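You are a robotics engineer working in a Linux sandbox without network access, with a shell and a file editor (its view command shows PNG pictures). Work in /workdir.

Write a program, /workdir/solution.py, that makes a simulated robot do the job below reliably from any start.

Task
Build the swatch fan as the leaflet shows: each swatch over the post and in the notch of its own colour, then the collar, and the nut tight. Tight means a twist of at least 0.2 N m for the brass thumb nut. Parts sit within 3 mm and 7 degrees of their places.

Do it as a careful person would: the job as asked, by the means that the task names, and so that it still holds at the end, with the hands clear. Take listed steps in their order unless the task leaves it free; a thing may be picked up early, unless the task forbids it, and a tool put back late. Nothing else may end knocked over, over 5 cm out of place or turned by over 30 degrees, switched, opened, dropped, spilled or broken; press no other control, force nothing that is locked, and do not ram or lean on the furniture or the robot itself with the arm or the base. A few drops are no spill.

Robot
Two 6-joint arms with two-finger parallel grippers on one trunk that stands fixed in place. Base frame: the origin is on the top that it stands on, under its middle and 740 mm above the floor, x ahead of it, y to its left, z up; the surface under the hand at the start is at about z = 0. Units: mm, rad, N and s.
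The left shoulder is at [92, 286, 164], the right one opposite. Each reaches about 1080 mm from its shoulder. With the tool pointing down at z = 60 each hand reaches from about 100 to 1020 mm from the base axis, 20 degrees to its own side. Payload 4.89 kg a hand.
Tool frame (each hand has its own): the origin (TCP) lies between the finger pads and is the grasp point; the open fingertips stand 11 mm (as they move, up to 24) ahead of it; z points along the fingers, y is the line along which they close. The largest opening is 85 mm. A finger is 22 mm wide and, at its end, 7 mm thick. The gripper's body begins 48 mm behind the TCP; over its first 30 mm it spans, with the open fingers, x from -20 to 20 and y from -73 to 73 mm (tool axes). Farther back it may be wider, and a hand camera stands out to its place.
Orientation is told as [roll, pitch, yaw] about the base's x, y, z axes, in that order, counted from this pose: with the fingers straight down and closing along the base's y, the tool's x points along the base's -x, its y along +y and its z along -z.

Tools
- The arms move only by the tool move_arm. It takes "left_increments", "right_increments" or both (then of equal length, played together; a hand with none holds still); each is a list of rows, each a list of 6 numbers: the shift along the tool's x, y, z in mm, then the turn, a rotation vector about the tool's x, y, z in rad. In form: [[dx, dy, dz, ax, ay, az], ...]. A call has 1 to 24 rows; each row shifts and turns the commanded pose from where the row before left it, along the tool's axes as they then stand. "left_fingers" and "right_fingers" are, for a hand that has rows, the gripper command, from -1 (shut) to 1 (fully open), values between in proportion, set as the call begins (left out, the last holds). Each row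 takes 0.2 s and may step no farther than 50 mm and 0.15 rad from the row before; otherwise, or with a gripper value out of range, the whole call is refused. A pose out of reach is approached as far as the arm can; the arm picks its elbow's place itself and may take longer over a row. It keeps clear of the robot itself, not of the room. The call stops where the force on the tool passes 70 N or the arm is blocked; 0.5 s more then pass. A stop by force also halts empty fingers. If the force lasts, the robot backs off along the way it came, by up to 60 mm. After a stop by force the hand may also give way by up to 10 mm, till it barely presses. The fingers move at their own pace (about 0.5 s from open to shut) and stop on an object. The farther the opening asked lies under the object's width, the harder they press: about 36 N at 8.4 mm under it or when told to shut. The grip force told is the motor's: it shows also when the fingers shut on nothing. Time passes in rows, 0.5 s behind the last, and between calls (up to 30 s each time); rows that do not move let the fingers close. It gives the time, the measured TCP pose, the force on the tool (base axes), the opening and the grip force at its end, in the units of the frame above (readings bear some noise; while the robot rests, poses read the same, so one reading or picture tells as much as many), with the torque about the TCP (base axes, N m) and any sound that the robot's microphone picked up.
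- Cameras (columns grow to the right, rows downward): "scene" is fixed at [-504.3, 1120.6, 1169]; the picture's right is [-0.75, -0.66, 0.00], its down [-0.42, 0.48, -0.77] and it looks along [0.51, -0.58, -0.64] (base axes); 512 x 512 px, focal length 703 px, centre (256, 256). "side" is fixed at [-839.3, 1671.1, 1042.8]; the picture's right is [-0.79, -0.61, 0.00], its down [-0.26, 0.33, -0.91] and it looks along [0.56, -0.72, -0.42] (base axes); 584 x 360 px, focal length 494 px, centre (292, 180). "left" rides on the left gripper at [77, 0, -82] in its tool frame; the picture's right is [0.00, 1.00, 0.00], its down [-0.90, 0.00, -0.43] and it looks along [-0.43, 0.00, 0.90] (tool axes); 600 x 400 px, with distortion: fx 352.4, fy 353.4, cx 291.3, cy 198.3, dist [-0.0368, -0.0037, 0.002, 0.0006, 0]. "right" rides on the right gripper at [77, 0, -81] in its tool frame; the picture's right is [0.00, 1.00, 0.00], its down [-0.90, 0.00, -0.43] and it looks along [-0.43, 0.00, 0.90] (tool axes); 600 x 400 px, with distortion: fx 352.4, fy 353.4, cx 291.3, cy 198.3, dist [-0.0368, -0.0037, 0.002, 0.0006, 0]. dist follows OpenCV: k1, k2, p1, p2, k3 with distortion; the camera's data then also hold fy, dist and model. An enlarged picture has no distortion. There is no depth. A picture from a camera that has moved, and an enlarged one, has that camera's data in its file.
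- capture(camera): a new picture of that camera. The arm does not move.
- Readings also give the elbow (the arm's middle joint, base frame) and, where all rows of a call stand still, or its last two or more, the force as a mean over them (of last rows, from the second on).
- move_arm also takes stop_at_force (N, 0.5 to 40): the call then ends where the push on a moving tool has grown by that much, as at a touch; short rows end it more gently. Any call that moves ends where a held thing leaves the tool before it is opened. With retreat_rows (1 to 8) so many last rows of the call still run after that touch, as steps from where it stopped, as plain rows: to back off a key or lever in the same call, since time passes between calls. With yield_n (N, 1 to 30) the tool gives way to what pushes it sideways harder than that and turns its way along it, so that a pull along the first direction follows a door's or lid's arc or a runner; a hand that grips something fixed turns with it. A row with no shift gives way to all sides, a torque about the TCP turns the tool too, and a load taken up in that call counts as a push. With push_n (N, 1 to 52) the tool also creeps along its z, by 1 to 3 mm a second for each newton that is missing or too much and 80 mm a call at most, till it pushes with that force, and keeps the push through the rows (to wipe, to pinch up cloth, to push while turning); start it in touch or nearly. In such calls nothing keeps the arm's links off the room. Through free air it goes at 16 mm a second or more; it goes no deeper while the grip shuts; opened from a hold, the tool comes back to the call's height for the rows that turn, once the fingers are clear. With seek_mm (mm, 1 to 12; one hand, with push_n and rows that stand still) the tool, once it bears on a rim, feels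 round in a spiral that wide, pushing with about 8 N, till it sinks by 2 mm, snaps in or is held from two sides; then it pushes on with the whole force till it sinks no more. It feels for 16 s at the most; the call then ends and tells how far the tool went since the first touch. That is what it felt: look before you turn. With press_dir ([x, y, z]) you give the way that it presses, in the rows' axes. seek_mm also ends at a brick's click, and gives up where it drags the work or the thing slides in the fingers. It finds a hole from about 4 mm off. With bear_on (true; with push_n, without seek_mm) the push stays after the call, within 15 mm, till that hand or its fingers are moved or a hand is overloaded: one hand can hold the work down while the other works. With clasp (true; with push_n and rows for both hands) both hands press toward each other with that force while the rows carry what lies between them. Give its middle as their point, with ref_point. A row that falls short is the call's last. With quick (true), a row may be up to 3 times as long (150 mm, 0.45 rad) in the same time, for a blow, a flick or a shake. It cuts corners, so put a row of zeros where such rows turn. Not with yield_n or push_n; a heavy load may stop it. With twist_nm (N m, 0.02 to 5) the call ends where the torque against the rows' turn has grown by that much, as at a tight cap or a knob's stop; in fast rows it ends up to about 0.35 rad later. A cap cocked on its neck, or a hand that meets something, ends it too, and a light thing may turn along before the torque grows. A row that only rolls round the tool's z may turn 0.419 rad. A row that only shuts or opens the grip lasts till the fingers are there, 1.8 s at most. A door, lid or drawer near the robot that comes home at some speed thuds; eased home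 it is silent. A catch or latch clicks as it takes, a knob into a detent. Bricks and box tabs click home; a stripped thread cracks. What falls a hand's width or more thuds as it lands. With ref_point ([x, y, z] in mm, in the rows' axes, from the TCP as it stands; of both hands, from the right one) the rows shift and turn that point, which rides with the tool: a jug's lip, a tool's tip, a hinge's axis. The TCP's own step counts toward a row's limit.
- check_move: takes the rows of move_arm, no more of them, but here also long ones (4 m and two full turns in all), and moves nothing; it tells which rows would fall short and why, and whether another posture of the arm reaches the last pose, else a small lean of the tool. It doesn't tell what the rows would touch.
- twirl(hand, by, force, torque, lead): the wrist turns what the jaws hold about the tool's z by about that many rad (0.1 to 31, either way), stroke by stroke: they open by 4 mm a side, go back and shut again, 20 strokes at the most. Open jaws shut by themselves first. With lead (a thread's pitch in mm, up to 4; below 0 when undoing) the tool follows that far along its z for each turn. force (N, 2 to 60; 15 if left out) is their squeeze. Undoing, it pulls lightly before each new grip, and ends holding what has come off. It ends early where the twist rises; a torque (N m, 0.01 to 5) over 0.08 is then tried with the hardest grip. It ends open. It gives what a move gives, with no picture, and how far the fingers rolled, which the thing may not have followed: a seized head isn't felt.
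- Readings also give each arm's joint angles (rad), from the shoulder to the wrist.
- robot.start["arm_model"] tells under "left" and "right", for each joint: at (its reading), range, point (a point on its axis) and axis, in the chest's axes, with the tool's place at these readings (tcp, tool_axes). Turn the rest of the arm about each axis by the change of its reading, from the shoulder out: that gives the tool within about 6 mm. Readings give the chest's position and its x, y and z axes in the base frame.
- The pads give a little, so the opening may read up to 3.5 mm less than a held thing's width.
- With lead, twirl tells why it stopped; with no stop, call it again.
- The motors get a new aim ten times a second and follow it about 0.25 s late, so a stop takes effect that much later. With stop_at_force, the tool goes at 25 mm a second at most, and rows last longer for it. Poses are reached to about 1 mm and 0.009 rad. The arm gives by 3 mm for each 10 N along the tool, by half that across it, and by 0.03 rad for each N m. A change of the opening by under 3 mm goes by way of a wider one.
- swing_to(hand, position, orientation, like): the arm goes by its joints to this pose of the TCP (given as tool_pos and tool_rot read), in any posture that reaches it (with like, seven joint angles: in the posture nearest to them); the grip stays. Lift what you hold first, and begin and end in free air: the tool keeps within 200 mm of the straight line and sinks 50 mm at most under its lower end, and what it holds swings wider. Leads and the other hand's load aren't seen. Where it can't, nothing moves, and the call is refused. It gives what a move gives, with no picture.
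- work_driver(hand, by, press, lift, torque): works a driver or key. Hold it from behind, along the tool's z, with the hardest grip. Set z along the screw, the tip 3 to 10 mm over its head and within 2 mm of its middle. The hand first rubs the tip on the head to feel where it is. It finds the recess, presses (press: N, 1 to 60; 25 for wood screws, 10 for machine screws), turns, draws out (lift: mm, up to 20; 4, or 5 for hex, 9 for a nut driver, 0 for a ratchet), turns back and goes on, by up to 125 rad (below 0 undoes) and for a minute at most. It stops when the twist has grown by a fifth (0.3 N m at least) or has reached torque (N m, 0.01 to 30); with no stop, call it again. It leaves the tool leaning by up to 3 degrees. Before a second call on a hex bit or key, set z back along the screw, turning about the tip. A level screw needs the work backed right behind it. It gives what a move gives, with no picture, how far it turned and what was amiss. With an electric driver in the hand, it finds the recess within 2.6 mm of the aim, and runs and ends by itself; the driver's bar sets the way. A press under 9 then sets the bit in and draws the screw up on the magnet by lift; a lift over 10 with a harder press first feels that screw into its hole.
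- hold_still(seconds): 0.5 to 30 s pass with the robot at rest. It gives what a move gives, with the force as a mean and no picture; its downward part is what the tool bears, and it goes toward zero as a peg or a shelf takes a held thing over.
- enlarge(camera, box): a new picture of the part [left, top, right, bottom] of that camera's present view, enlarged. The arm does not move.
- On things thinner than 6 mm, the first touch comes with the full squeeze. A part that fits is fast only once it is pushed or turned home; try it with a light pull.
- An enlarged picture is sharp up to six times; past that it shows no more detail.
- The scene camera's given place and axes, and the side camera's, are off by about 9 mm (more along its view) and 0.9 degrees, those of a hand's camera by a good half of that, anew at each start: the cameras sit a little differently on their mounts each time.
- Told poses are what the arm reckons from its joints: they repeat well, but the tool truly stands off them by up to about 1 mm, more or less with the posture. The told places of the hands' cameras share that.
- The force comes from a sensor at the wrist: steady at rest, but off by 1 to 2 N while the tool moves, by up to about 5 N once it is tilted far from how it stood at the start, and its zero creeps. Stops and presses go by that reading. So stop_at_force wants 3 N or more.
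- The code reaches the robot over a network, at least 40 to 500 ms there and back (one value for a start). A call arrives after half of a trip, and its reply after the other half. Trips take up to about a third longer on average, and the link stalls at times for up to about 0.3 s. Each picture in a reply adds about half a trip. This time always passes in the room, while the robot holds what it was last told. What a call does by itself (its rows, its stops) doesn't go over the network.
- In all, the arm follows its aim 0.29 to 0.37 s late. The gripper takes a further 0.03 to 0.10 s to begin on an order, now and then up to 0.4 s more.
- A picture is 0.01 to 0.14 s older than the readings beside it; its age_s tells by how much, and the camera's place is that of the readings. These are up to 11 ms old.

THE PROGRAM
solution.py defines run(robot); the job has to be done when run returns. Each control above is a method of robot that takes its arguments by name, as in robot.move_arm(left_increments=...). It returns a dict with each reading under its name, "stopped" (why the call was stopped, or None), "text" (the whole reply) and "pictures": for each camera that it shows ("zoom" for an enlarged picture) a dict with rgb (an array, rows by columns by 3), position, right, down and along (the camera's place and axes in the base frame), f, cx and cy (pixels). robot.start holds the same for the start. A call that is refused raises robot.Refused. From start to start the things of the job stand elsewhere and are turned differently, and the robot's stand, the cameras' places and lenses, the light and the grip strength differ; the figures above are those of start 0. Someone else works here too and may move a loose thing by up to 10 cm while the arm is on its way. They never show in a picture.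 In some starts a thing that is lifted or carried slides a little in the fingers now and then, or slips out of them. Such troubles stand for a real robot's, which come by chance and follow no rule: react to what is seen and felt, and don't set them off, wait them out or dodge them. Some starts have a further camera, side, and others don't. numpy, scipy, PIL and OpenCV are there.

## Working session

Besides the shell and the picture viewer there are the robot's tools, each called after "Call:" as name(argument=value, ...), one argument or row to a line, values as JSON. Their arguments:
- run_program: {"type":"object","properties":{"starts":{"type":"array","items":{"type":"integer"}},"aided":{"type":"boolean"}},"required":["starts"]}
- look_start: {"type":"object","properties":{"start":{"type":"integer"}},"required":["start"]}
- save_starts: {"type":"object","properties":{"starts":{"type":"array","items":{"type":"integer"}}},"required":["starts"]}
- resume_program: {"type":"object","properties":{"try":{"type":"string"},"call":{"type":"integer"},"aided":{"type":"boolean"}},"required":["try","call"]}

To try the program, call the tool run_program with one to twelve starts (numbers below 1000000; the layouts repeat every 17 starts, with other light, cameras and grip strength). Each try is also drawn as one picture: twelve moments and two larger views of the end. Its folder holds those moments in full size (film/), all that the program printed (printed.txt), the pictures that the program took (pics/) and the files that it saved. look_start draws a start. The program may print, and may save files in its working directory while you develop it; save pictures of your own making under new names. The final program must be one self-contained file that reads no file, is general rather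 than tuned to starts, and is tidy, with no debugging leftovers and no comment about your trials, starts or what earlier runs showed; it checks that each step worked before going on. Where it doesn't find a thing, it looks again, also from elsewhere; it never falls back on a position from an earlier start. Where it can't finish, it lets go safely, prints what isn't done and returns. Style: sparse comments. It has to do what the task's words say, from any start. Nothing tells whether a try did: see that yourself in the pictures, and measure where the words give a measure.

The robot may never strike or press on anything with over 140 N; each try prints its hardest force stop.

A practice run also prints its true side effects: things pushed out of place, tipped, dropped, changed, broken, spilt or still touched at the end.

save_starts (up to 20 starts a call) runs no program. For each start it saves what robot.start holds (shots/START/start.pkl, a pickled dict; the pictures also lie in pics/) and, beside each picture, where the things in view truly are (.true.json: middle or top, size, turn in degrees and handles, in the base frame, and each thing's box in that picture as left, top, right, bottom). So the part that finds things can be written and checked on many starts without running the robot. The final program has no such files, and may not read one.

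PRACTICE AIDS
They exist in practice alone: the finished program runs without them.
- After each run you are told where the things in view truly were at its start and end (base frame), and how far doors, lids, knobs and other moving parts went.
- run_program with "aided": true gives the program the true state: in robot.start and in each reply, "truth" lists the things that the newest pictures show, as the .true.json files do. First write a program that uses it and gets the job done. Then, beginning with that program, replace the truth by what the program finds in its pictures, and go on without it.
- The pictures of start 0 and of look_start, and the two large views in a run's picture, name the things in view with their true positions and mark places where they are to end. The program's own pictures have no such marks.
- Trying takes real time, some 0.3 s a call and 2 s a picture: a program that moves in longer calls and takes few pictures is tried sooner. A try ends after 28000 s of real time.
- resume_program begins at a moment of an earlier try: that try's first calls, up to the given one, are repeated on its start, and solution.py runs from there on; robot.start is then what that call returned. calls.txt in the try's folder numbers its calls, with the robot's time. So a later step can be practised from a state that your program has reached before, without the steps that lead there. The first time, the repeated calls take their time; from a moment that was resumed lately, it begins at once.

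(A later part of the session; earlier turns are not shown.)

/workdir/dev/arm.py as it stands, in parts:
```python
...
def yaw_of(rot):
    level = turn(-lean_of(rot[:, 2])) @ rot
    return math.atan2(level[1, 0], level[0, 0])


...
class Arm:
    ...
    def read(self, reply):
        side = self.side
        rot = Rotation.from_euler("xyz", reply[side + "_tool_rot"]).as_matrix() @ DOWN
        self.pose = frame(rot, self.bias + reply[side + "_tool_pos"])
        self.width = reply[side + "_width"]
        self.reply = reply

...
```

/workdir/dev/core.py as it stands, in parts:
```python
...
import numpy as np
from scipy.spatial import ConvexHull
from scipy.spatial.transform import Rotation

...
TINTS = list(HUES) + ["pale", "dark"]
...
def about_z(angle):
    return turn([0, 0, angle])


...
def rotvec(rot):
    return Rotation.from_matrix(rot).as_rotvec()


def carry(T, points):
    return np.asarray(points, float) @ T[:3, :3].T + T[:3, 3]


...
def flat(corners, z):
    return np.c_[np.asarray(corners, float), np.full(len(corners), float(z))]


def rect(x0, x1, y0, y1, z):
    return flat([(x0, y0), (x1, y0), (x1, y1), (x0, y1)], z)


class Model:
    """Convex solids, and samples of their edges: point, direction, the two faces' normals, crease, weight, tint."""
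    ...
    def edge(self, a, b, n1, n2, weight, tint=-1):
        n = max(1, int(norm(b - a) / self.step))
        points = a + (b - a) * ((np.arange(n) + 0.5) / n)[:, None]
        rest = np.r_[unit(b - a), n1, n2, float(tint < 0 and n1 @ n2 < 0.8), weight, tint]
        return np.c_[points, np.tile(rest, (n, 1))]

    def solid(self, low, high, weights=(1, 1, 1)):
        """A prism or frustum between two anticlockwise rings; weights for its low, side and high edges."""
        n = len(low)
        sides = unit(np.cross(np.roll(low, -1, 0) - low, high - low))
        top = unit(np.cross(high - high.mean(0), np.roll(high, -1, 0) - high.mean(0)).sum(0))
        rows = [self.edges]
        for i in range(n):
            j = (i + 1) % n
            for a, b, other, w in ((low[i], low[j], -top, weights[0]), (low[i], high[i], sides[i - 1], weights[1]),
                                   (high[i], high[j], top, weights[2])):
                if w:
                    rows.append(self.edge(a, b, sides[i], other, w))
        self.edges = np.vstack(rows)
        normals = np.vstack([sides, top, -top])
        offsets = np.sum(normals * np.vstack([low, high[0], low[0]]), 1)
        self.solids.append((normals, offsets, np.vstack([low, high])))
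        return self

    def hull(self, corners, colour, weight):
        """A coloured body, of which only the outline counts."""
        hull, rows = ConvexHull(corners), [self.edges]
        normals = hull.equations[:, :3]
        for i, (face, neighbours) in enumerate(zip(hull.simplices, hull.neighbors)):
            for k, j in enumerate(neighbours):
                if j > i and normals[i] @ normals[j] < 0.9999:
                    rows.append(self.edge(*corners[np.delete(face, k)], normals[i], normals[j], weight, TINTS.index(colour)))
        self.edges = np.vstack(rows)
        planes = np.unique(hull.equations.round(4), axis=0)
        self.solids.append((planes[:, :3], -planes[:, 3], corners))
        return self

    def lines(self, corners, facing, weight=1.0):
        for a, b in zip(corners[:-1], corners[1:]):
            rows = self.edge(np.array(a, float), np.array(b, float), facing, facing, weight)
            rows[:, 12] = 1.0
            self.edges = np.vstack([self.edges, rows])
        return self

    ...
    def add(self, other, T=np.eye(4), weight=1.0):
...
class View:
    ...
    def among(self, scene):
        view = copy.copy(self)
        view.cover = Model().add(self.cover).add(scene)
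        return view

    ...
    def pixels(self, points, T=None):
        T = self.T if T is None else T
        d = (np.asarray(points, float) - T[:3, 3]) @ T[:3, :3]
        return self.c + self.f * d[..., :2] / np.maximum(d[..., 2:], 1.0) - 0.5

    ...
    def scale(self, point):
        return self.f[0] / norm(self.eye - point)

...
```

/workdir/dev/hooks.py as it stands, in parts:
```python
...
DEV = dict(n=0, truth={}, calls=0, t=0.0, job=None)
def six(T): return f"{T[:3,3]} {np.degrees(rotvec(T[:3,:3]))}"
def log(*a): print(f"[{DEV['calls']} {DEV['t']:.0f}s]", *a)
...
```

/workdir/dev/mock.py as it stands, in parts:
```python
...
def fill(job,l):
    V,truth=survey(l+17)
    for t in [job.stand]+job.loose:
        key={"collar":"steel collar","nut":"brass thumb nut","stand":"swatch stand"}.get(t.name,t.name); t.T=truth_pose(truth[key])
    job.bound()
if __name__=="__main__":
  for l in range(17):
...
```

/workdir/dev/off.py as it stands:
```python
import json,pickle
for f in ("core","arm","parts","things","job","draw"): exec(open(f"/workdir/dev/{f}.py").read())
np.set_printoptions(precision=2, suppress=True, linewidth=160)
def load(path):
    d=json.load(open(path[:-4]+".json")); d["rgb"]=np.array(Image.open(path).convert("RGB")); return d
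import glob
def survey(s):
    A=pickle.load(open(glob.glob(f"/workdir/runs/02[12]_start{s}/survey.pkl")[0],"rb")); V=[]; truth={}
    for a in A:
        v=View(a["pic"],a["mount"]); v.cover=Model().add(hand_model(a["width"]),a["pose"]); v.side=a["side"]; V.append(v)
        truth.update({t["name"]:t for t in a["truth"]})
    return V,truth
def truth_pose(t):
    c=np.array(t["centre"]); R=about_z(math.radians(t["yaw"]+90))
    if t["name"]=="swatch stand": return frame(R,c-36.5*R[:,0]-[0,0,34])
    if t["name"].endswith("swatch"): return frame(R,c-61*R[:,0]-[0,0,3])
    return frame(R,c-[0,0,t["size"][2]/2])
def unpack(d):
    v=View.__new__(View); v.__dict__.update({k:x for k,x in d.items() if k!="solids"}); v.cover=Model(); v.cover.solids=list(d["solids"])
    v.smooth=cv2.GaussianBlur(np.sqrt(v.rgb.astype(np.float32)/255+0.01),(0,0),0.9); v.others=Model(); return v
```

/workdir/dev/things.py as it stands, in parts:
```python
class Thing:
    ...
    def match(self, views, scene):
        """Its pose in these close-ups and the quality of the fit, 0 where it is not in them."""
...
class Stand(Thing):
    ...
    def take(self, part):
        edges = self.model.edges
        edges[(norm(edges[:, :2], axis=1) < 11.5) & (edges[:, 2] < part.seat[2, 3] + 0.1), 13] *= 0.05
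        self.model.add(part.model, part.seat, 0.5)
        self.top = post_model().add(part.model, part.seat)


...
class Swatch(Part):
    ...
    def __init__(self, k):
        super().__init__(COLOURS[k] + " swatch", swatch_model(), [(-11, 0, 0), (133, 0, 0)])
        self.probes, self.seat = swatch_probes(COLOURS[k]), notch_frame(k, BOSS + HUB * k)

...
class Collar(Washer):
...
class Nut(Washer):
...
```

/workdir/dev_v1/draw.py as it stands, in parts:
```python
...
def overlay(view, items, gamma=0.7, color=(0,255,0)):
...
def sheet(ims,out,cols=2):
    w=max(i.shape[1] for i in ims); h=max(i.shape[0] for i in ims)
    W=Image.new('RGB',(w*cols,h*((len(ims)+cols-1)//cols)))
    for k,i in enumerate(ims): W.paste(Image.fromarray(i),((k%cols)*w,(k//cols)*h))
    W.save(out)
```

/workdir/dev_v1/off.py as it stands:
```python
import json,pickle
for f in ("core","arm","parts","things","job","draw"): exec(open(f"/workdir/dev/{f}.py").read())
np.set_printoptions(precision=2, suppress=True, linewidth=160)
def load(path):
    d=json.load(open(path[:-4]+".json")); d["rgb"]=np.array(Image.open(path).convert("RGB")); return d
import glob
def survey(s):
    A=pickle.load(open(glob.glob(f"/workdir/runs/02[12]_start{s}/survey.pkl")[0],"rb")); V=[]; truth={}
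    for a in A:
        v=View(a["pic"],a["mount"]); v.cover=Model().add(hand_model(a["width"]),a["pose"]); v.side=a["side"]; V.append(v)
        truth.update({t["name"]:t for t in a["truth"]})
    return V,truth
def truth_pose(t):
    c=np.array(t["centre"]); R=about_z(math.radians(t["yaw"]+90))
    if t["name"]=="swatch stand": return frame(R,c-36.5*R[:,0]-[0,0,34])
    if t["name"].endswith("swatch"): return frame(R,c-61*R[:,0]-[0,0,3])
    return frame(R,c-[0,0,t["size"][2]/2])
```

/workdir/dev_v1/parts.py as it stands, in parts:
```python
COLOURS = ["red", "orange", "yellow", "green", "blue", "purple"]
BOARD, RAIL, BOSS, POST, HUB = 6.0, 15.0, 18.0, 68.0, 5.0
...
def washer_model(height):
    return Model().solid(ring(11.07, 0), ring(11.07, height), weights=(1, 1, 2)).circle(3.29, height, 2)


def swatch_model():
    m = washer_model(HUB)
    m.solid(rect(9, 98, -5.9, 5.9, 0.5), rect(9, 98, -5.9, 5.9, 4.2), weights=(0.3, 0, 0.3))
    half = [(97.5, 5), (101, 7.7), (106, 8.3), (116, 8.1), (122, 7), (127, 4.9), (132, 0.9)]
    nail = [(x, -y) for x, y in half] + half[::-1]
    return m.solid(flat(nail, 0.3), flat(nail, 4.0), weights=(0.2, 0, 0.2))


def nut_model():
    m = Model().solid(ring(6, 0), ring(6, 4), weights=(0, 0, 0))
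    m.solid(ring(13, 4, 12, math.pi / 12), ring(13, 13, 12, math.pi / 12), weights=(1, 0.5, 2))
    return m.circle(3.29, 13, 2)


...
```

View /tmp/a.jpg

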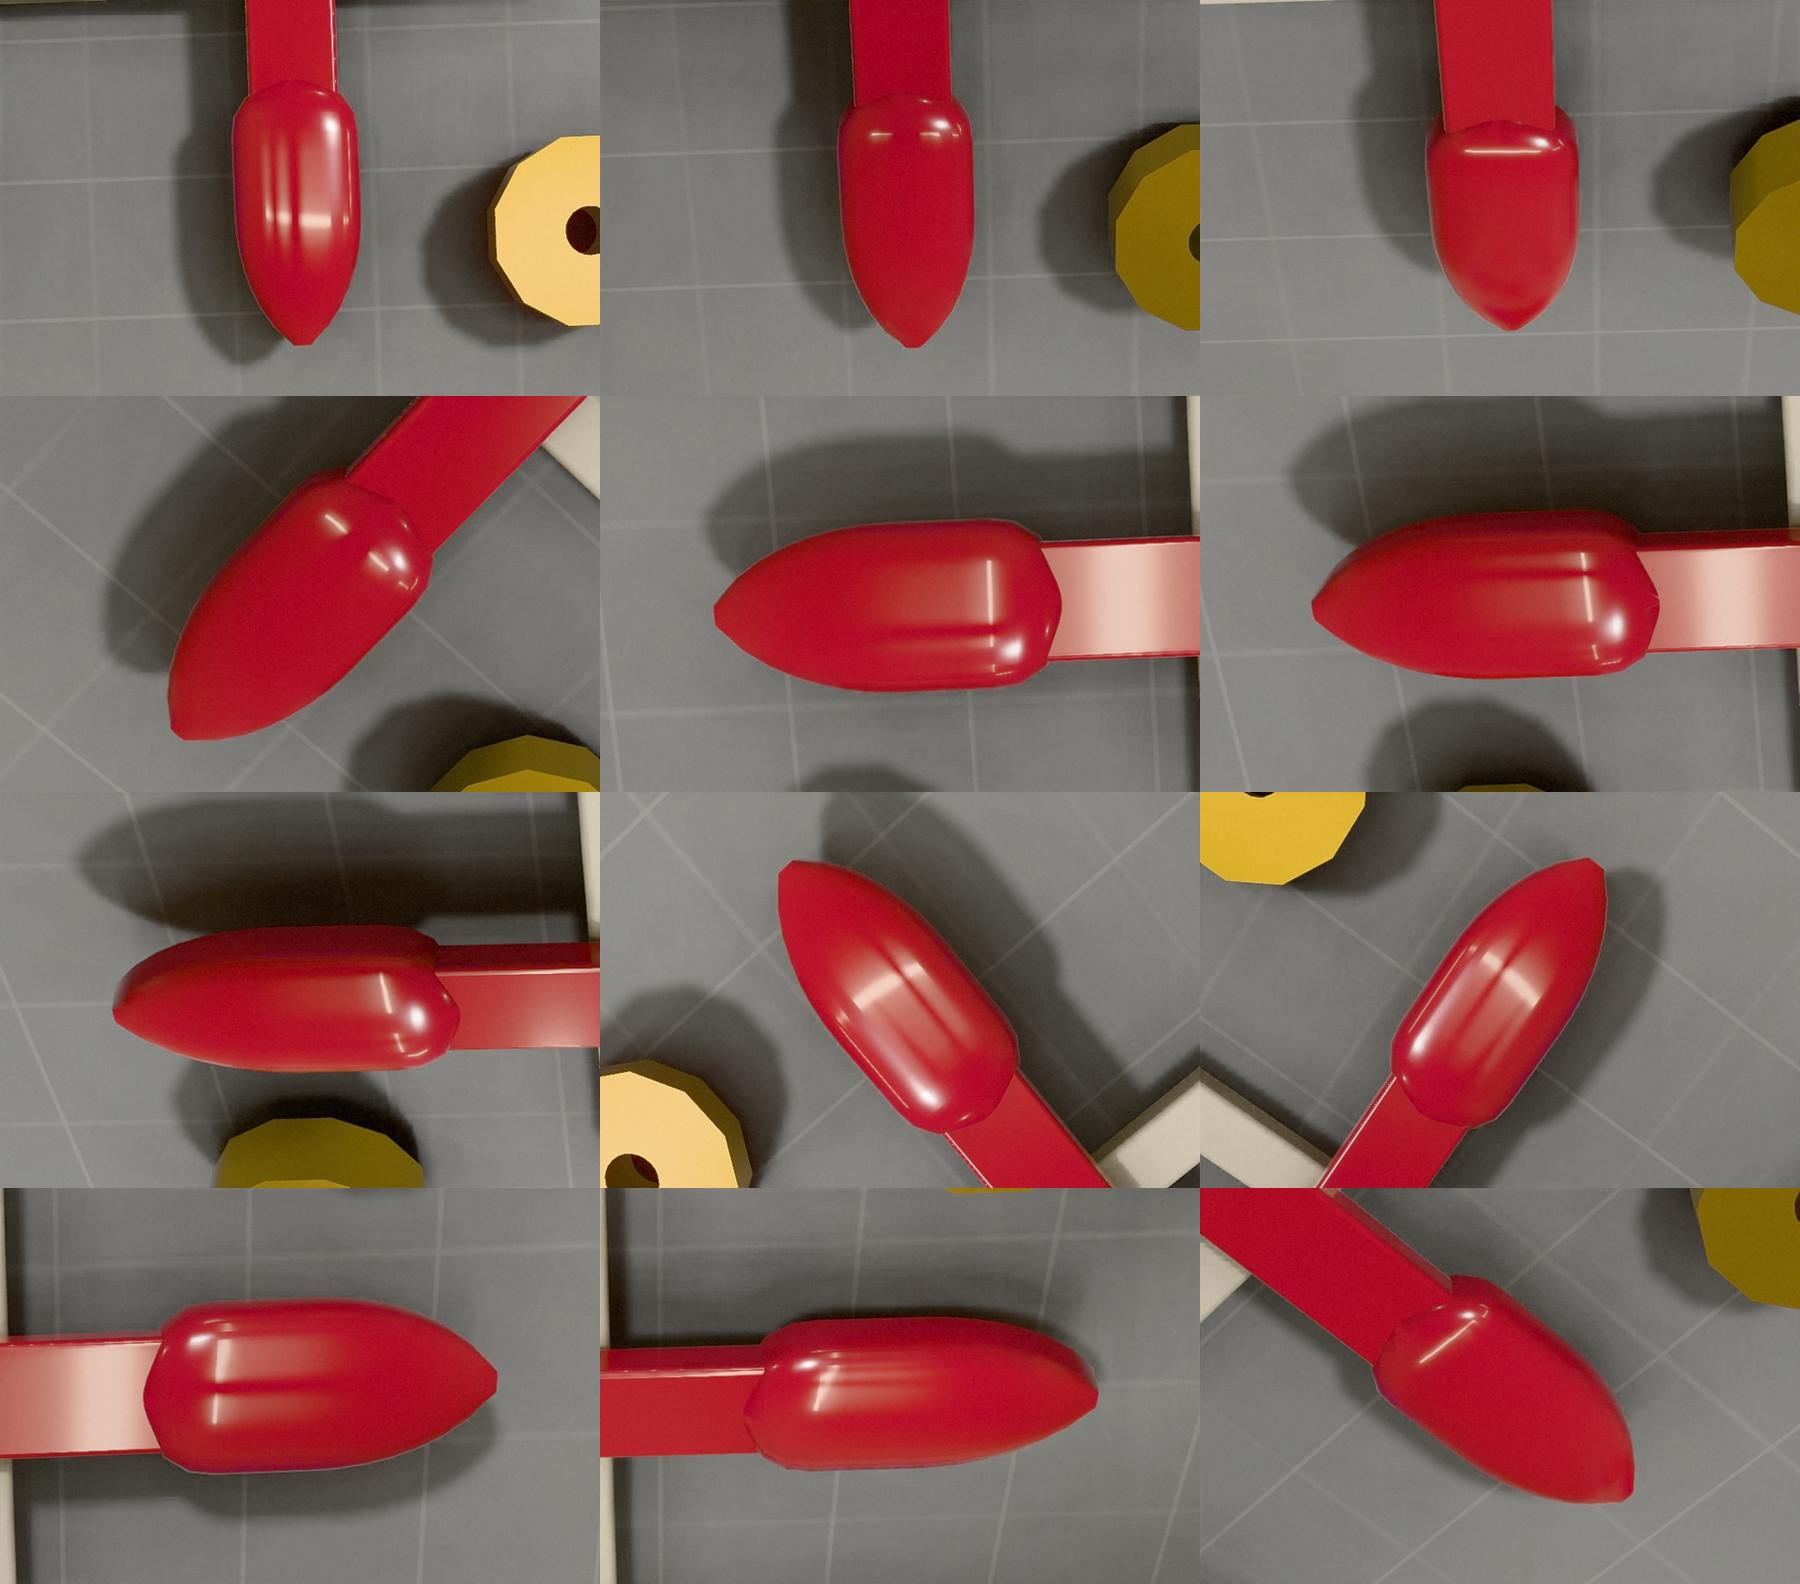

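```bash
cd /workdir && cat > /tmp/shape3.py <<'EOF'
exec(open('/workdir/dev/off.py').read())
from scipy.optimize import least_squares
from scipy.ndimage import distance_transform_edt as edt, map_coordinates
shape,T0=pickle.load(open('/workdir/runs/032_start12/shape.pkl','rb'))
T=pickle.load(open('/tmp/T.pkl','rb'))
V=[(unpack(a),unpack(b)) for a,b in shape]
# per-view: shift from hub+stem in the whole view
def sdf(v):
    f=v.rgb.astype(np.float32); m=((f[...,0]-f[...,1])>0.16*f[...,0]+4)&(abs(f[...,1]-f[...,2])<0.2*f[...,0]+2)
    m=cv2.morphologyEx(m.astype(np.uint8),cv2.MORPH_OPEN,np.ones((3,3)))
    n,lab,st,_=cv2.connectedComponentsWithStats(m); m=(lab==1+st[1:,4].argmax()).astype(np.uint8)
    cs,_=cv2.findContours(m,cv2.RETR_EXTERNAL,cv2.CHAIN_APPROX_NONE); c=max(cs,key=len)[:,0].astype(float)
    c=c[(c>2).all(1)&(c<v.size-3).all(1)]
    return c[::4]
C=[sdf(a) for a,b in V]
xs=np.array([98,100,103,109,115,120,125,129,132.8])
def bodies(p):
    w=p[:9]; z0,z1,zt,sh,sw,s0,s1,x0,x1=p[9:18]
    X=xs.copy(); X[0]=x0; X[-1]=x1
    out=np.r_[np.c_[X,w],np.c_[X,-w]]
    top=(out-[113,0])*[0.8,sh]+[113,0]
    nail=np.vstack([flat(out,z0),flat(out,z1),flat(top,zt)])
    stem=np.vstack([rect(40,100,-sw,sw,s0),rect(40,100,-sw,sw,s1)])
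    return nail,stem
def polysd(px,c):
    h=ConvexHull(px); return (c@h.equations[:,:2].T+h.equations[:,2]).max(1)
p0=np.r_[[5,7.3,8.3,8.4,8.2,7.4,5.6,3.4,1],0.3,4,6,0.5,5.9,0.5,4.4,97.8,132.8,np.zeros(3*len(V))]
def res(p):
    nail,stem=bodies(p); r=[]
    for i,((a,b),c) in enumerate(zip(V,C)):
        s=a.scale(carry(T,(115,0,2))); d=p[18+3*i:21+3*i]
        cc=c+d[:2]*s
        e=np.minimum(polysd(a.pixels(carry(T,nail)),cc),polysd(a.pixels(carry(T,stem)),cc))
        r.append(e/s-0*d[2])
    r.append(p[18:]*0.5); r.append((p[:18]-p0[:18])*0.02)
    return np.concatenate(r)
o=least_squares(res,p0,loss='soft_l1',f_scale=0.1)
print(o.x[:9],'\nz0,z1,zt,sh,sw,s0,s1,x0,x1',o.x[9:18]); print(o.x[18:].reshape(-1,3)[:,:2].T); r=res(o.x); print(np.percentile(abs(r),[50,90,99]))
EOF
python3 /tmp/shape3.py
```

```text
[4.63 6.89 8.48 8.58 8.56 8.21 6.87 4.92 1.13] 
z0,z1,zt,sh,sw,s0,s1,x0,x1 [  0.49   4.56   6.     0.5    6.09   1.09   4.12  98.29 133.2 ]
[[ 0.01 -0.03  0.24 -0.26  0.27 -0.01  0.16  0.02  0.   -0.11  0.08  0.08]
 [ 0.18  0.3   0.1   0.16  0.44 -0.04  0.02  0.13  0.25  0.15 -0.11 -0.09]]
[0.06 0.15 0.31]
```

```bash
cd /workdir && python3 - <<'EOF'
import re
s=open('dev/parts.py').read()
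old=s[s.index("def swatch_model():"):s.index("def nut_model():")]
new='''def swatch_model(colour):
    half = [(98.3, 4.6), (100, 6.8), (103, 8.4), (115, 8.5), (120, 8.1), (125, 6.8), (129, 4.8), (133.1, 1.1)]
    nail = [(x, -y) for x, y in half] + half[::-1]
    m = washer_model(HUB).body(flat(nail, 0.5), flat(nail, 4.5), colour, 0.5)
    return m.body(rect(9, 99, -6, 6, 1), rect(9, 99, -6, 6, 4.1), colour, 0.4)


'''
s=s.replace(old,new)
open('dev/parts.py','w').write(s)
s=open('dev/things.py').read()
s=s.replace("swatch_model()","swatch_model(COLOURS[k])")
open('dev/things.py','w').write(s)
s=open('dev/core.py').read()
old=s[s.index("    def hull(self"):s.index("    def lines(self")]
new='''    def body(self, low, high, colour, weight):
        """A coloured solid, of which only the outline counts."""
        return self.solid(low, high, (weight,) * 3, TINTS.index(colour))

'''
s=s.replace(old,new)
s=s.replace("def solid(self, low, high, weights=(1, 1, 1)):","def solid(self, low, high, weights=(1, 1, 1), tint=-1):")
s=s.replace("rows.append(self.edge(a, b, sides[i], other, w))","rows.append(self.edge(a, b, sides[i], other, w, tint))")
s=s.replace("from scipy.spatial import ConvexHull\n","")
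open('dev/core.py','w').write(s)
EOF
ls runs/029_*/m_*.pkl runs/032_*/m_*.pkl | wc -l; for d in runs/029_* runs/032_*; do echo $d; grep -c match $d/log.txt; done; grep match runs/029_start11/log.txt | cut -c1-170 | head -80
```

```text
132
runs/029_start0
31
runs/029_start11
65
runs/029_start14
44
runs/029_start7
0
runs/032_start11
runs/032_start12
runs/032_start3
runs/032_start5
[29 42s] #1 match stand x1 q=0.30 [266.45  -0.13   4.89] [  0.     0.03 -90.18] err [-0.65  0.36 -1.12] cpu 2.7
[35 50s] #2 match stand x2 q=0.32 [266.52  -0.23   4.58] [  0.14  -0.01 -90.1 ] err [-0.6   0.21 -1.47] cpu 4.2
[41 66s] #3 match red swatch x1 q=0.84 [ 312.89 -276.97   17.31] [ 0.   -0.    0.28] err [-0.11  0.34  2.31] cpu 0.4
[44 71s] #4 match red swatch x2 q=0.70 [ 312.96 -276.97   16.  ] [0.65 0.23 0.28] err [-0.03  0.29  0.75] cpu 0.4
[67 115s] #8 match red swatch x1 q=0.71 [266.78  -0.78  27.49] [  0.18  -0.09 -39.38] err [-0.08  0.51  3.52] cpu 0.4
[70 120s] #9 match red swatch x2 q=0.61 [267.05  -0.56  25.72] [  3.81  -1.06 -39.56] err [-0.04  0.42  1.41] cpu 0.5
[75 131s] #10 match orange swatch x1 q=0.38 [310.42 163.07  16.34] [ 0.13  2.4  -0.03] err [-0.51  0.04 -1.22] cpu 1.7
[78 137s] #11 match orange swatch x2 q=0.39 [310.42 162.87  14.57] [1.11 2.34 0.16] err [-0.5   0.01 -2.92] cpu 3.2
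[108 200s] #20 match orange swatch x1 q=0.58 [266.23  -0.93  30.69] [  0.2   -0.01 -60.1 ] err [-0.36 -0.81  1.6 ] cpu 0.3
[111 205s] #21 match orange swatch x2 q=0.59 [266.23  -0.53  30.04] [  0.55   0.96 -59.83] err [-0.09 -0.31 -0.08] cpu 0.4
[114 211s] #22 match yellow swatch x1 q=0.64 [ 313.42 -396.62   17.1 ] [-0.04 -0.01  0.41] err [-0.58  0.82  2.12] cpu 0.3
[118 219s] #23 match yellow swatch x2 q=0.62 [ 313.38 -397.04   14.86] [-0.12  0.85  0.29] err [-0.58  0.27 -1.04] cpu 0.5
[144 268s] #27 match yellow swatch x1 q=0.81 [266.94   0.64  38.82] [  0.06   0.06 -79.8 ] err [-0.26  0.6   4.73] cpu 0.4
[148 277s] #28 match yellow swatch x2 q=0.72 [266.71   0.36  33.46] [ -0.69   0.15 -79.84] err [-0.5   0.34 -0.22] cpu 0.4
[155 290s] #29 match green swatch x1 q=0.50 [310.08 222.8   17.38] [0.03 0.   0.06] err [-0.92 -0.14  2.38] cpu 1.5
[159 300s] #30 match green swatch x2 q=0.44 [310.45 222.63  13.39] [0.28 2.16 0.19] err [-0.48 -0.18 -3.91] cpu 3.4
[197 381s] #39 match green swatch x1 q=0.54 [265.97  -1.62  41.64] [  0.15   0.09 -99.84] err [-0.45 -0.73  2.48] cpu 0.2
[200 385s] #40 match green swatch x2 q=0.56 [266.32  -1.11  40.43] [  0.62   1.41 -99.59] err [ 0.17 -0.31  0.14] cpu 0.5
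[203 391s] #41 match blue swatch x1 q=0.60 [ 313.38 -337.03   15.76] [-0.03  0.    0.42] err [-0.62  0.43  0.76] cpu 0.3
[206 396s] #42 match blue swatch x2 q=0.57 [ 313.31 -337.04   16.13] [-0.23  0.58  0.31] err [-0.66  0.29  0.51] cpu 0.5
[228 438s] #46 match blue swatch x1 q=0.58 [266.51  -0.61  50.32] [   0.11    0.1  -119.36] err [0.6  1.21 6.19] cpu 0.4
[232 446s] #47 match blue swatch x2 q=0.64 [266.2   -1.27  44.59] [   0.43   -0.27 -119.41] err [0.23 0.59 0.39] cpu 0.6
[237 458s] #48 match stand x1 q=0.35 [265.99  -0.9    6.71] [ -0.     0.   -89.56] err [-0.74  0.6   0.71] cpu 5.3
[240 468s] #49 match stand x2 q=0.31 [266.    -0.91   6.84] [  0.25   0.04 -89.51] err [-0.77  0.49  0.73] cpu 8.6
[247 490s] #50 match purple swatch x1 q=0.40 [310.99 103.27  17.14] [-0.31 -0.08  0.45] err [-0.02  0.77  2.23] cpu 1.8
[250 496s] #51 match purple swatch x2 q=0.41 [311.14 102.95  14.31] [ 3.08 -0.48  0.5 ] err [ 0.11  0.3  -0.18] cpu 3.2
[263 520s] #53 match stand x1 q=0.21 [266.01  -1.22   5.02] [ -0.07  -0.07 -89.69] err [-0.79  0.33 -0.93] cpu 4.3
[266 528s] #54 match stand x2 q=0.24 [265.97  -0.98   5.66] [  0.36   0.06 -89.63] err [-0.91  0.37 -0.5 ] cpu 8.2
[269 541s] #55 match purple swatch x1 q=0.41 [311.76 102.55  23.09] [0.32 0.01 1.71] err [0.74 0.35 8.09] cpu 2.0
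[272 548s] #56 match purple swatch x2 q=0.49 [309.62 102.59  14.91] [ 1.2   6.83 -1.03] err [-1.47 -2.49 -7.38] cpu 3.2
[297 597s] #60 match purple swatch x1 q=0.67 [267.34  -1.05  42.2 ] [  -0.3    -0.08 -139.95] err [ 0.66  0.71 -6.54] cpu 1.2
[303 606s] #61 match purple swatch x2 q=0.47 [265.89  -1.19  48.43] [   5.39    4.13 -139.94] err [-0.9   0.62 -5.88] cpu 4.0
[306 613s] #62 match stand x1 q=0.21 [266.84  -1.04   3.38] [ -0.06   0.04 -89.97] err [ 0.9   0.47 -2.61] cpu 5.8
[309 623s] #63 match stand x2 q=0.20 [265.31  -1.19   5.8 ] [ -1.13   0.99 -90.01] err [ 0.1   0.36 -0.15] cpu 9.4
[312 637s] #64 match purple swatch x1 q=0.54 [265.4   -1.61  49.75] [   3.41    4.3  -139.95] err [-1.37  0.12 -3.08] cpu 0.4
[315 641s] #65 match purple swatch x2 q=0.49 [265.45  -1.74  49.5 ] [   2.03    1.07 -140.09] err [-1.39  0.09 -1.36] cpu 3.0
[347 700s] #69 match purple swatch x1 q=0.60 [262.33  -1.72  26.42] [ -10.18   -3.15 -138.67] err [ -2.85  -0.12 -13.89] cpu 1.6
[353 710s] #70 match purple swatch x2 q=0.50 [262.44  -4.47  22.62] [ -11.3    -4.12 -139.64] err [ -3.33  -1.84 -16.61] cpu 2.9
[356 716s] #71 match stand x1 q=0.20 [265.78  -1.59   4.13] [ -1.09   0.89 -89.9 ] err [-0.41 -0.01 -1.8 ] cpu 5.3
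[358 716s] #72 match stand x1 q=0.20 [267.31  -0.99   2.34] [ -0.11   0.02 -90.13] err [ 0.27  0.54 -3.63] cpu 5.3
[361 732s] #73 match stand x2 q=0.21 [265.17  -1.46   5.45] [ -0.45   0.34 -89.43] err [-1.16  0.09 -0.51] cpu 9.6
[364 745s] #74 match purple swatch x1 q=0.52 [262.82  -3.9   22.22] [ -10.3    -4.45 -139.73] err [ -3.13  -1.28 -17.68] cpu 0.4
[367 750s] #75 match purple swatch x2 q=0.43 [262.1   -8.65  23.51] [ -11.73  -12.71 -140.12] err [ -4.41  -4.15 -13.18] cpu 3.4
[380 774s] #77 match stand x1 q=0.23 [266.42  -1.28  12.92] [ -0.08  -0.53 -85.62] err [2.02 0.55 7.17] cpu 5.9
[383 784s] #78 match stand x2 q=0.26 [266.5   -1.3   10.89] [  0.69  -0.73 -85.58] err [1.77 0.31 4.92] cpu 10.2
[386 799s] #79 match purple swatch x1 q=0.57 [265.89  -0.38  30.94] [   0.02   -0.04 -138.64] err [  1.11   0.32 -18.06] cpu 1.4
[393 808s] #80 match purple swatch x2 q=0.47 [266.1   -0.13  40.33] [   4.88   -3.15 -138.67] err [  1.11   0.68 -11.52] cpu 3.3
[403 827s] #82 match stand x1 q=0.23 [266.45  -1.44  11.21] [  0.59  -0.75 -85.7 ] err [1.67 0.2  5.29] cpu 5.1
[406 837s] #83 match stand x2 q=0.26 [266.47  -1.47  10.57] [  0.88  -0.73 -85.71] err [1.59 0.05 4.53] cpu 9.7
[409 851s] #84 match purple swatch x1 q=0.51 [265.94   0.48  41.84] [   5.1    -3.02 -138.36] err [  1.18   1.04 -10.21] cpu 0.4
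[415 859s] #85 match purple swatch x2 q=0.45 [265.92   0.22  43.25] [   3.12   -7.45 -138.68] err [ 0.77  1.3  -6.01] cpu 2.8
[426 879s] #87 match stand x1 q=0.21 [267.22  -1.38  13.08] [  0.89  -0.88 -86.3 ] err [1.9  0.17 7.09] cpu 4.1
[430 888s] #88 match stand x2 q=0.25 [267.71  -1.1   10.97] [  2.89  -1.18 -86.32] err [ 1.52 -0.22  4.28] cpu 7.7
[433 900s] #89 match purple swatch x1 q=0.62 [266.     0.3   45.08] [   5.42   -6.91 -138.56] err [ 0.94  1.21 -6.11] cpu 0.4
[439 909s] #90 match purple swatch x2 q=0.44 [266.01  -0.44  40.95] [   1.16  -13.9  -138.26] err [ 0.77  1.13 -4.98] cpu 3.3
[451 932s] #92 match stand x1 q=0.22 [267.71  -1.29   9.22] [  2.89  -1.35 -86.17] err [ 1.55 -0.35  2.61] cpu 5.7
[455 943s] #93 match stand x2 q=0.24 [267.91  -0.56  10.95] [  3.21  -0.87 -85.97] err [1.95 0.1  4.  ] cpu 8.6
[458 956s] #94 match purple swatch x1 q=0.53 [265.94  -0.13  40.31] [   1.3   -13.45 -137.04] err [ 0.58  0.41 -5.73] cpu 0.4
[463 964s] #95 match purple swatch x2 q=0.45 [265.6    0.38  41.8 ] [  -1.82   -4.09 -138.76] err [-0.3   1.47 -4.62] cpu 2.4
[473 984s] #97 match stand x1 q=0.25 [267.11  -1.09   7.14] [  3.09  -0.93 -85.79] err [ 1.29 -0.36  0.27] cpu 5.4
[478 997s] #98 match stand x2 q=0.24 [267.44  -0.82   9.64] [  2.92  -0.64 -85.83] err [ 1.78 -0.13  2.72] cpu 9.0
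[481 1009s] #99 match purple swatch x1 q=0.60 [267.44   0.    43.39] [  -2.17   -4.1  -139.86] err [ 0.81  2.   -2.8 ] cpu 0.3
[484 1013s] #100 match purple swatch x2 q=0.50 [265.41  -1.74  49.35] [   2.22    2.41 -140.14] err [-1.46  0.11 -2.04] cpu 3.2
[523 1086s] #104 match purple swatch x1 q=0.39 [266.26  -1.28  56.1 ] [   3.4     0.76 -136.82] err [ 0.7  -0.04  0.24] cpu 2.0
[529 1096s] #105 match purple swatch x2 q=0.38 [265.52  -1.85  50.17] [   3.29  -10.63 -136.21] err [-0.07 -0.41 -2.14] cpu 3.2grep: runs/032_start11/log.txt: No such file or directory
grep: runs/032_start12/log.txt: No such file or directory
grep: runs/032_start3/log.txt: No such file or directory
grep: runs/032_start5/log.txt: No such file or directory
```

```bash
cd /workdir && cat > dev/bench.py <<'EOF'
import sys,time
exec(open('/workdir/dev/off.py').read())
def things():
    t={x.name:x for x in [Stand(),Collar(),Nut()]+[Swatch(k) for k in range(6)]}
    return t
def six(T): return f"{T[:3,3]} {np.degrees(rotvec(T[:3,:3]))}"
def case(path):
    name,T0,T,q,truth,known,views,solids=pickle.load(open(path,'rb'))
    th=things(); 
    for n,x in th.items():
        if n in known: x.T=known[n]
    for n,x in th.items():
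        if n not in known and n not in ('stand',name) and 'swatch' in n and all((COLOURS[k]+' swatch') not in known for k in range(COLOURS.index(n.split()[0]))): th['stand'].take(x)
    thing=th[name]; thing.T=T0
    scene=Model()
    for n,x in th.items():
        if n in known and n!=name: scene.add(x.model,x.T,0)
    return thing,[unpack(v) for v in views],scene,truth,T,q
def err(thing,T,truth):
    key = {"collar": "steel collar", "nut": "brass thumb nut", "stand": "swatch stand"}.get(thing.name, thing.name)
    t=truth.get(key)
    if t is None or T is None: return None
    c = (36.5, 0, 34) if thing.name == "stand" else (61, 0, 3) if "swatch" in thing.name else (0, 0, thing.height / 2)
    return carry(T, c) - t['centre']
if __name__=="__main__":
    pat=sys.argv[1]; which=sys.argv[2] if len(sys.argv)>2 else ''; ims=[]
    for p in sorted(glob.glob(pat)):
        thing,V,scene,truth,Told,qold=case(p)
        if which not in thing.name or (len(V)<2 and '-1' not in sys.argv): continue
        t0=time.process_time(); T,q=thing.match(V,scene)
        print(p[5:],thing.name,len(V),f"q {qold:.2f}->{q:.2f}",'err',err(thing,Told,truth),'->',err(thing,T,truth),np.degrees(rotvec(T[:3,:3]@about_z(-yaw_of(T[:3,:3]))))[:2] if T is not None else None,f"{time.process_time()-t0:.1f}s",flush=True)
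        if T is not None: ims+=[overlay(v.among(scene),[(thing.model,T)]) for v in V]
    for i in range(0,len(ims),12): sheet(ims[i:i+12],f'/tmp/b{i//12}.jpg',4)
EOF
python3 dev/bench.py 'runs/029_start11/m_*.pkl' swatch
```

```text
029_start11/m_004.pkl red swatch 2 q 0.70->0.71 err [-0.03  0.29  0.75] -> [-0.05  0.24  0.12] [0.24 0.85] 0.4s
029_start11/m_009.pkl red swatch 2 q 0.61->0.51 err [-0.04  0.42  1.41] -> [-0.36  0.06  0.78] [ 2.72 -1.19] 0.4s
029_start11/m_011.pkl orange swatch 2 q 0.39->0.39 err [-0.5   0.01 -2.92] -> [-0.43  0.11 -1.86] [1.58 1.25] 2.3s
029_start11/m_021.pkl orange swatch 2 q 0.59->0.61 err [-0.09 -0.31 -0.08] -> [-0.11 -0.32 -0.24] [1.22 0.32] 0.3s
029_start11/m_023.pkl yellow swatch 2 q 0.62->0.68 err [-0.58  0.27 -1.04] -> [-0.56  0.28 -0.89] [-0.07  0.75] 0.4s
029_start11/m_028.pkl yellow swatch 2 q 0.72->0.72 err [-0.5   0.34 -0.22] -> [-0.52  0.33 -0.73] [0.11 0.68] 0.4s
029_start11/m_030.pkl green swatch 2 q 0.44->0.41 err [-0.48 -0.18 -3.91] -> [-0.38 -0.13 -2.47] [1.06 0.68] 2.3s
029_start11/m_040.pkl green swatch 2 q 0.56->0.60 err [ 0.17 -0.31  0.14] -> [ 0.14 -0.3  -0.02] [1.38 0.23] 0.3s
029_start11/m_042.pkl blue swatch 2 q 0.57->0.61 err [-0.66  0.29  0.51] -> [-0.67  0.22  0.31] [-0.19  0.78] 0.4s
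029_start11/m_047.pkl blue swatch 2 q 0.64->0.61 err [0.23 0.59 0.39] -> [ 0.24  0.64 -0.72] [ 0.92 -0.88] 0.4s
029_start11/m_051.pkl purple swatch 2 q 0.41->0.46 err [ 0.11  0.3  -0.18] -> [ 0.1   0.46 -0.14] [ 2.74 -0.52] 2.3s
029_start11/m_056.pkl purple swatch 2 q 0.49->0.47 err [-1.47 -2.49 -7.38] -> [-0.33  1.58  1.47] [ 0.51 -0.65] 2.0s
029_start11/m_061.pkl purple swatch 2 q 0.47->0.42 err [-0.9   0.62 -5.88] -> [-0.85  0.26 -2.91] [4.75 1.25] 2.5s
029_start11/m_065.pkl purple swatch 2 q 0.49->0.50 err [-1.39  0.09 -1.36] -> [-1.28 -0.07 -1.11] [ 2.19 -0.19] 1.9s
029_start11/m_070.pkl purple swatch 2 q 0.50->0.49 err [ -3.33  -1.84 -16.61] -> [ -1.54  -0.41 -17.88] [-8.78  8.23] 2.0s
029_start11/m_075.pkl purple swatch 2 q 0.43->0.44 err [ -4.41  -4.15 -13.18] -> [-1.56 -0.07 -1.1 ] [2.12 0.05] 2.2s
029_start11/m_080.pkl purple swatch 2 q 0.47->0.44 err [  1.11   0.68 -11.52] -> [ 0.    0.23 -3.5 ] [ 2.8  -0.31] 2.0s
029_start11/m_085.pkl purple swatch 2 q 0.45->0.49 err [ 0.77  1.3  -6.01] -> [ 0.52  1.48 -5.84] [-6.74 -2.18] 2.7s
029_start11/m_090.pkl purple swatch 2 q 0.44->0.47 err [ 0.77  1.13 -4.98] -> [ 0.62  1.21 -6.55] [-8.22 -3.87] 2.7s
029_start11/m_095.pkl purple swatch 2 q 0.45->0.48 err [-0.3   1.47 -4.62] -> [-0.51  1.57 -6.28] [-7.46 -2.67] 2.5s
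029_start11/m_100.pkl purple swatch 2 q 0.50->0.49 err [-1.46  0.11 -2.04] -> [-1.37 -0.07 -1.65] [ 2.7  -0.24] 2.2s
029_start11/m_105.pkl purple swatch 2 q 0.38->0.43 err [-0.07 -0.41 -2.14] -> [  1.2    0.55 -10.69] [ 4.42 -0.65] 2.2s
```

```bash
cd /workdir && cp /tmp/b0.jpg /tmp/c0.jpg; cp /tmp/b2.jpg /tmp/c2.jpg; echo ok
```

```text
ok
```

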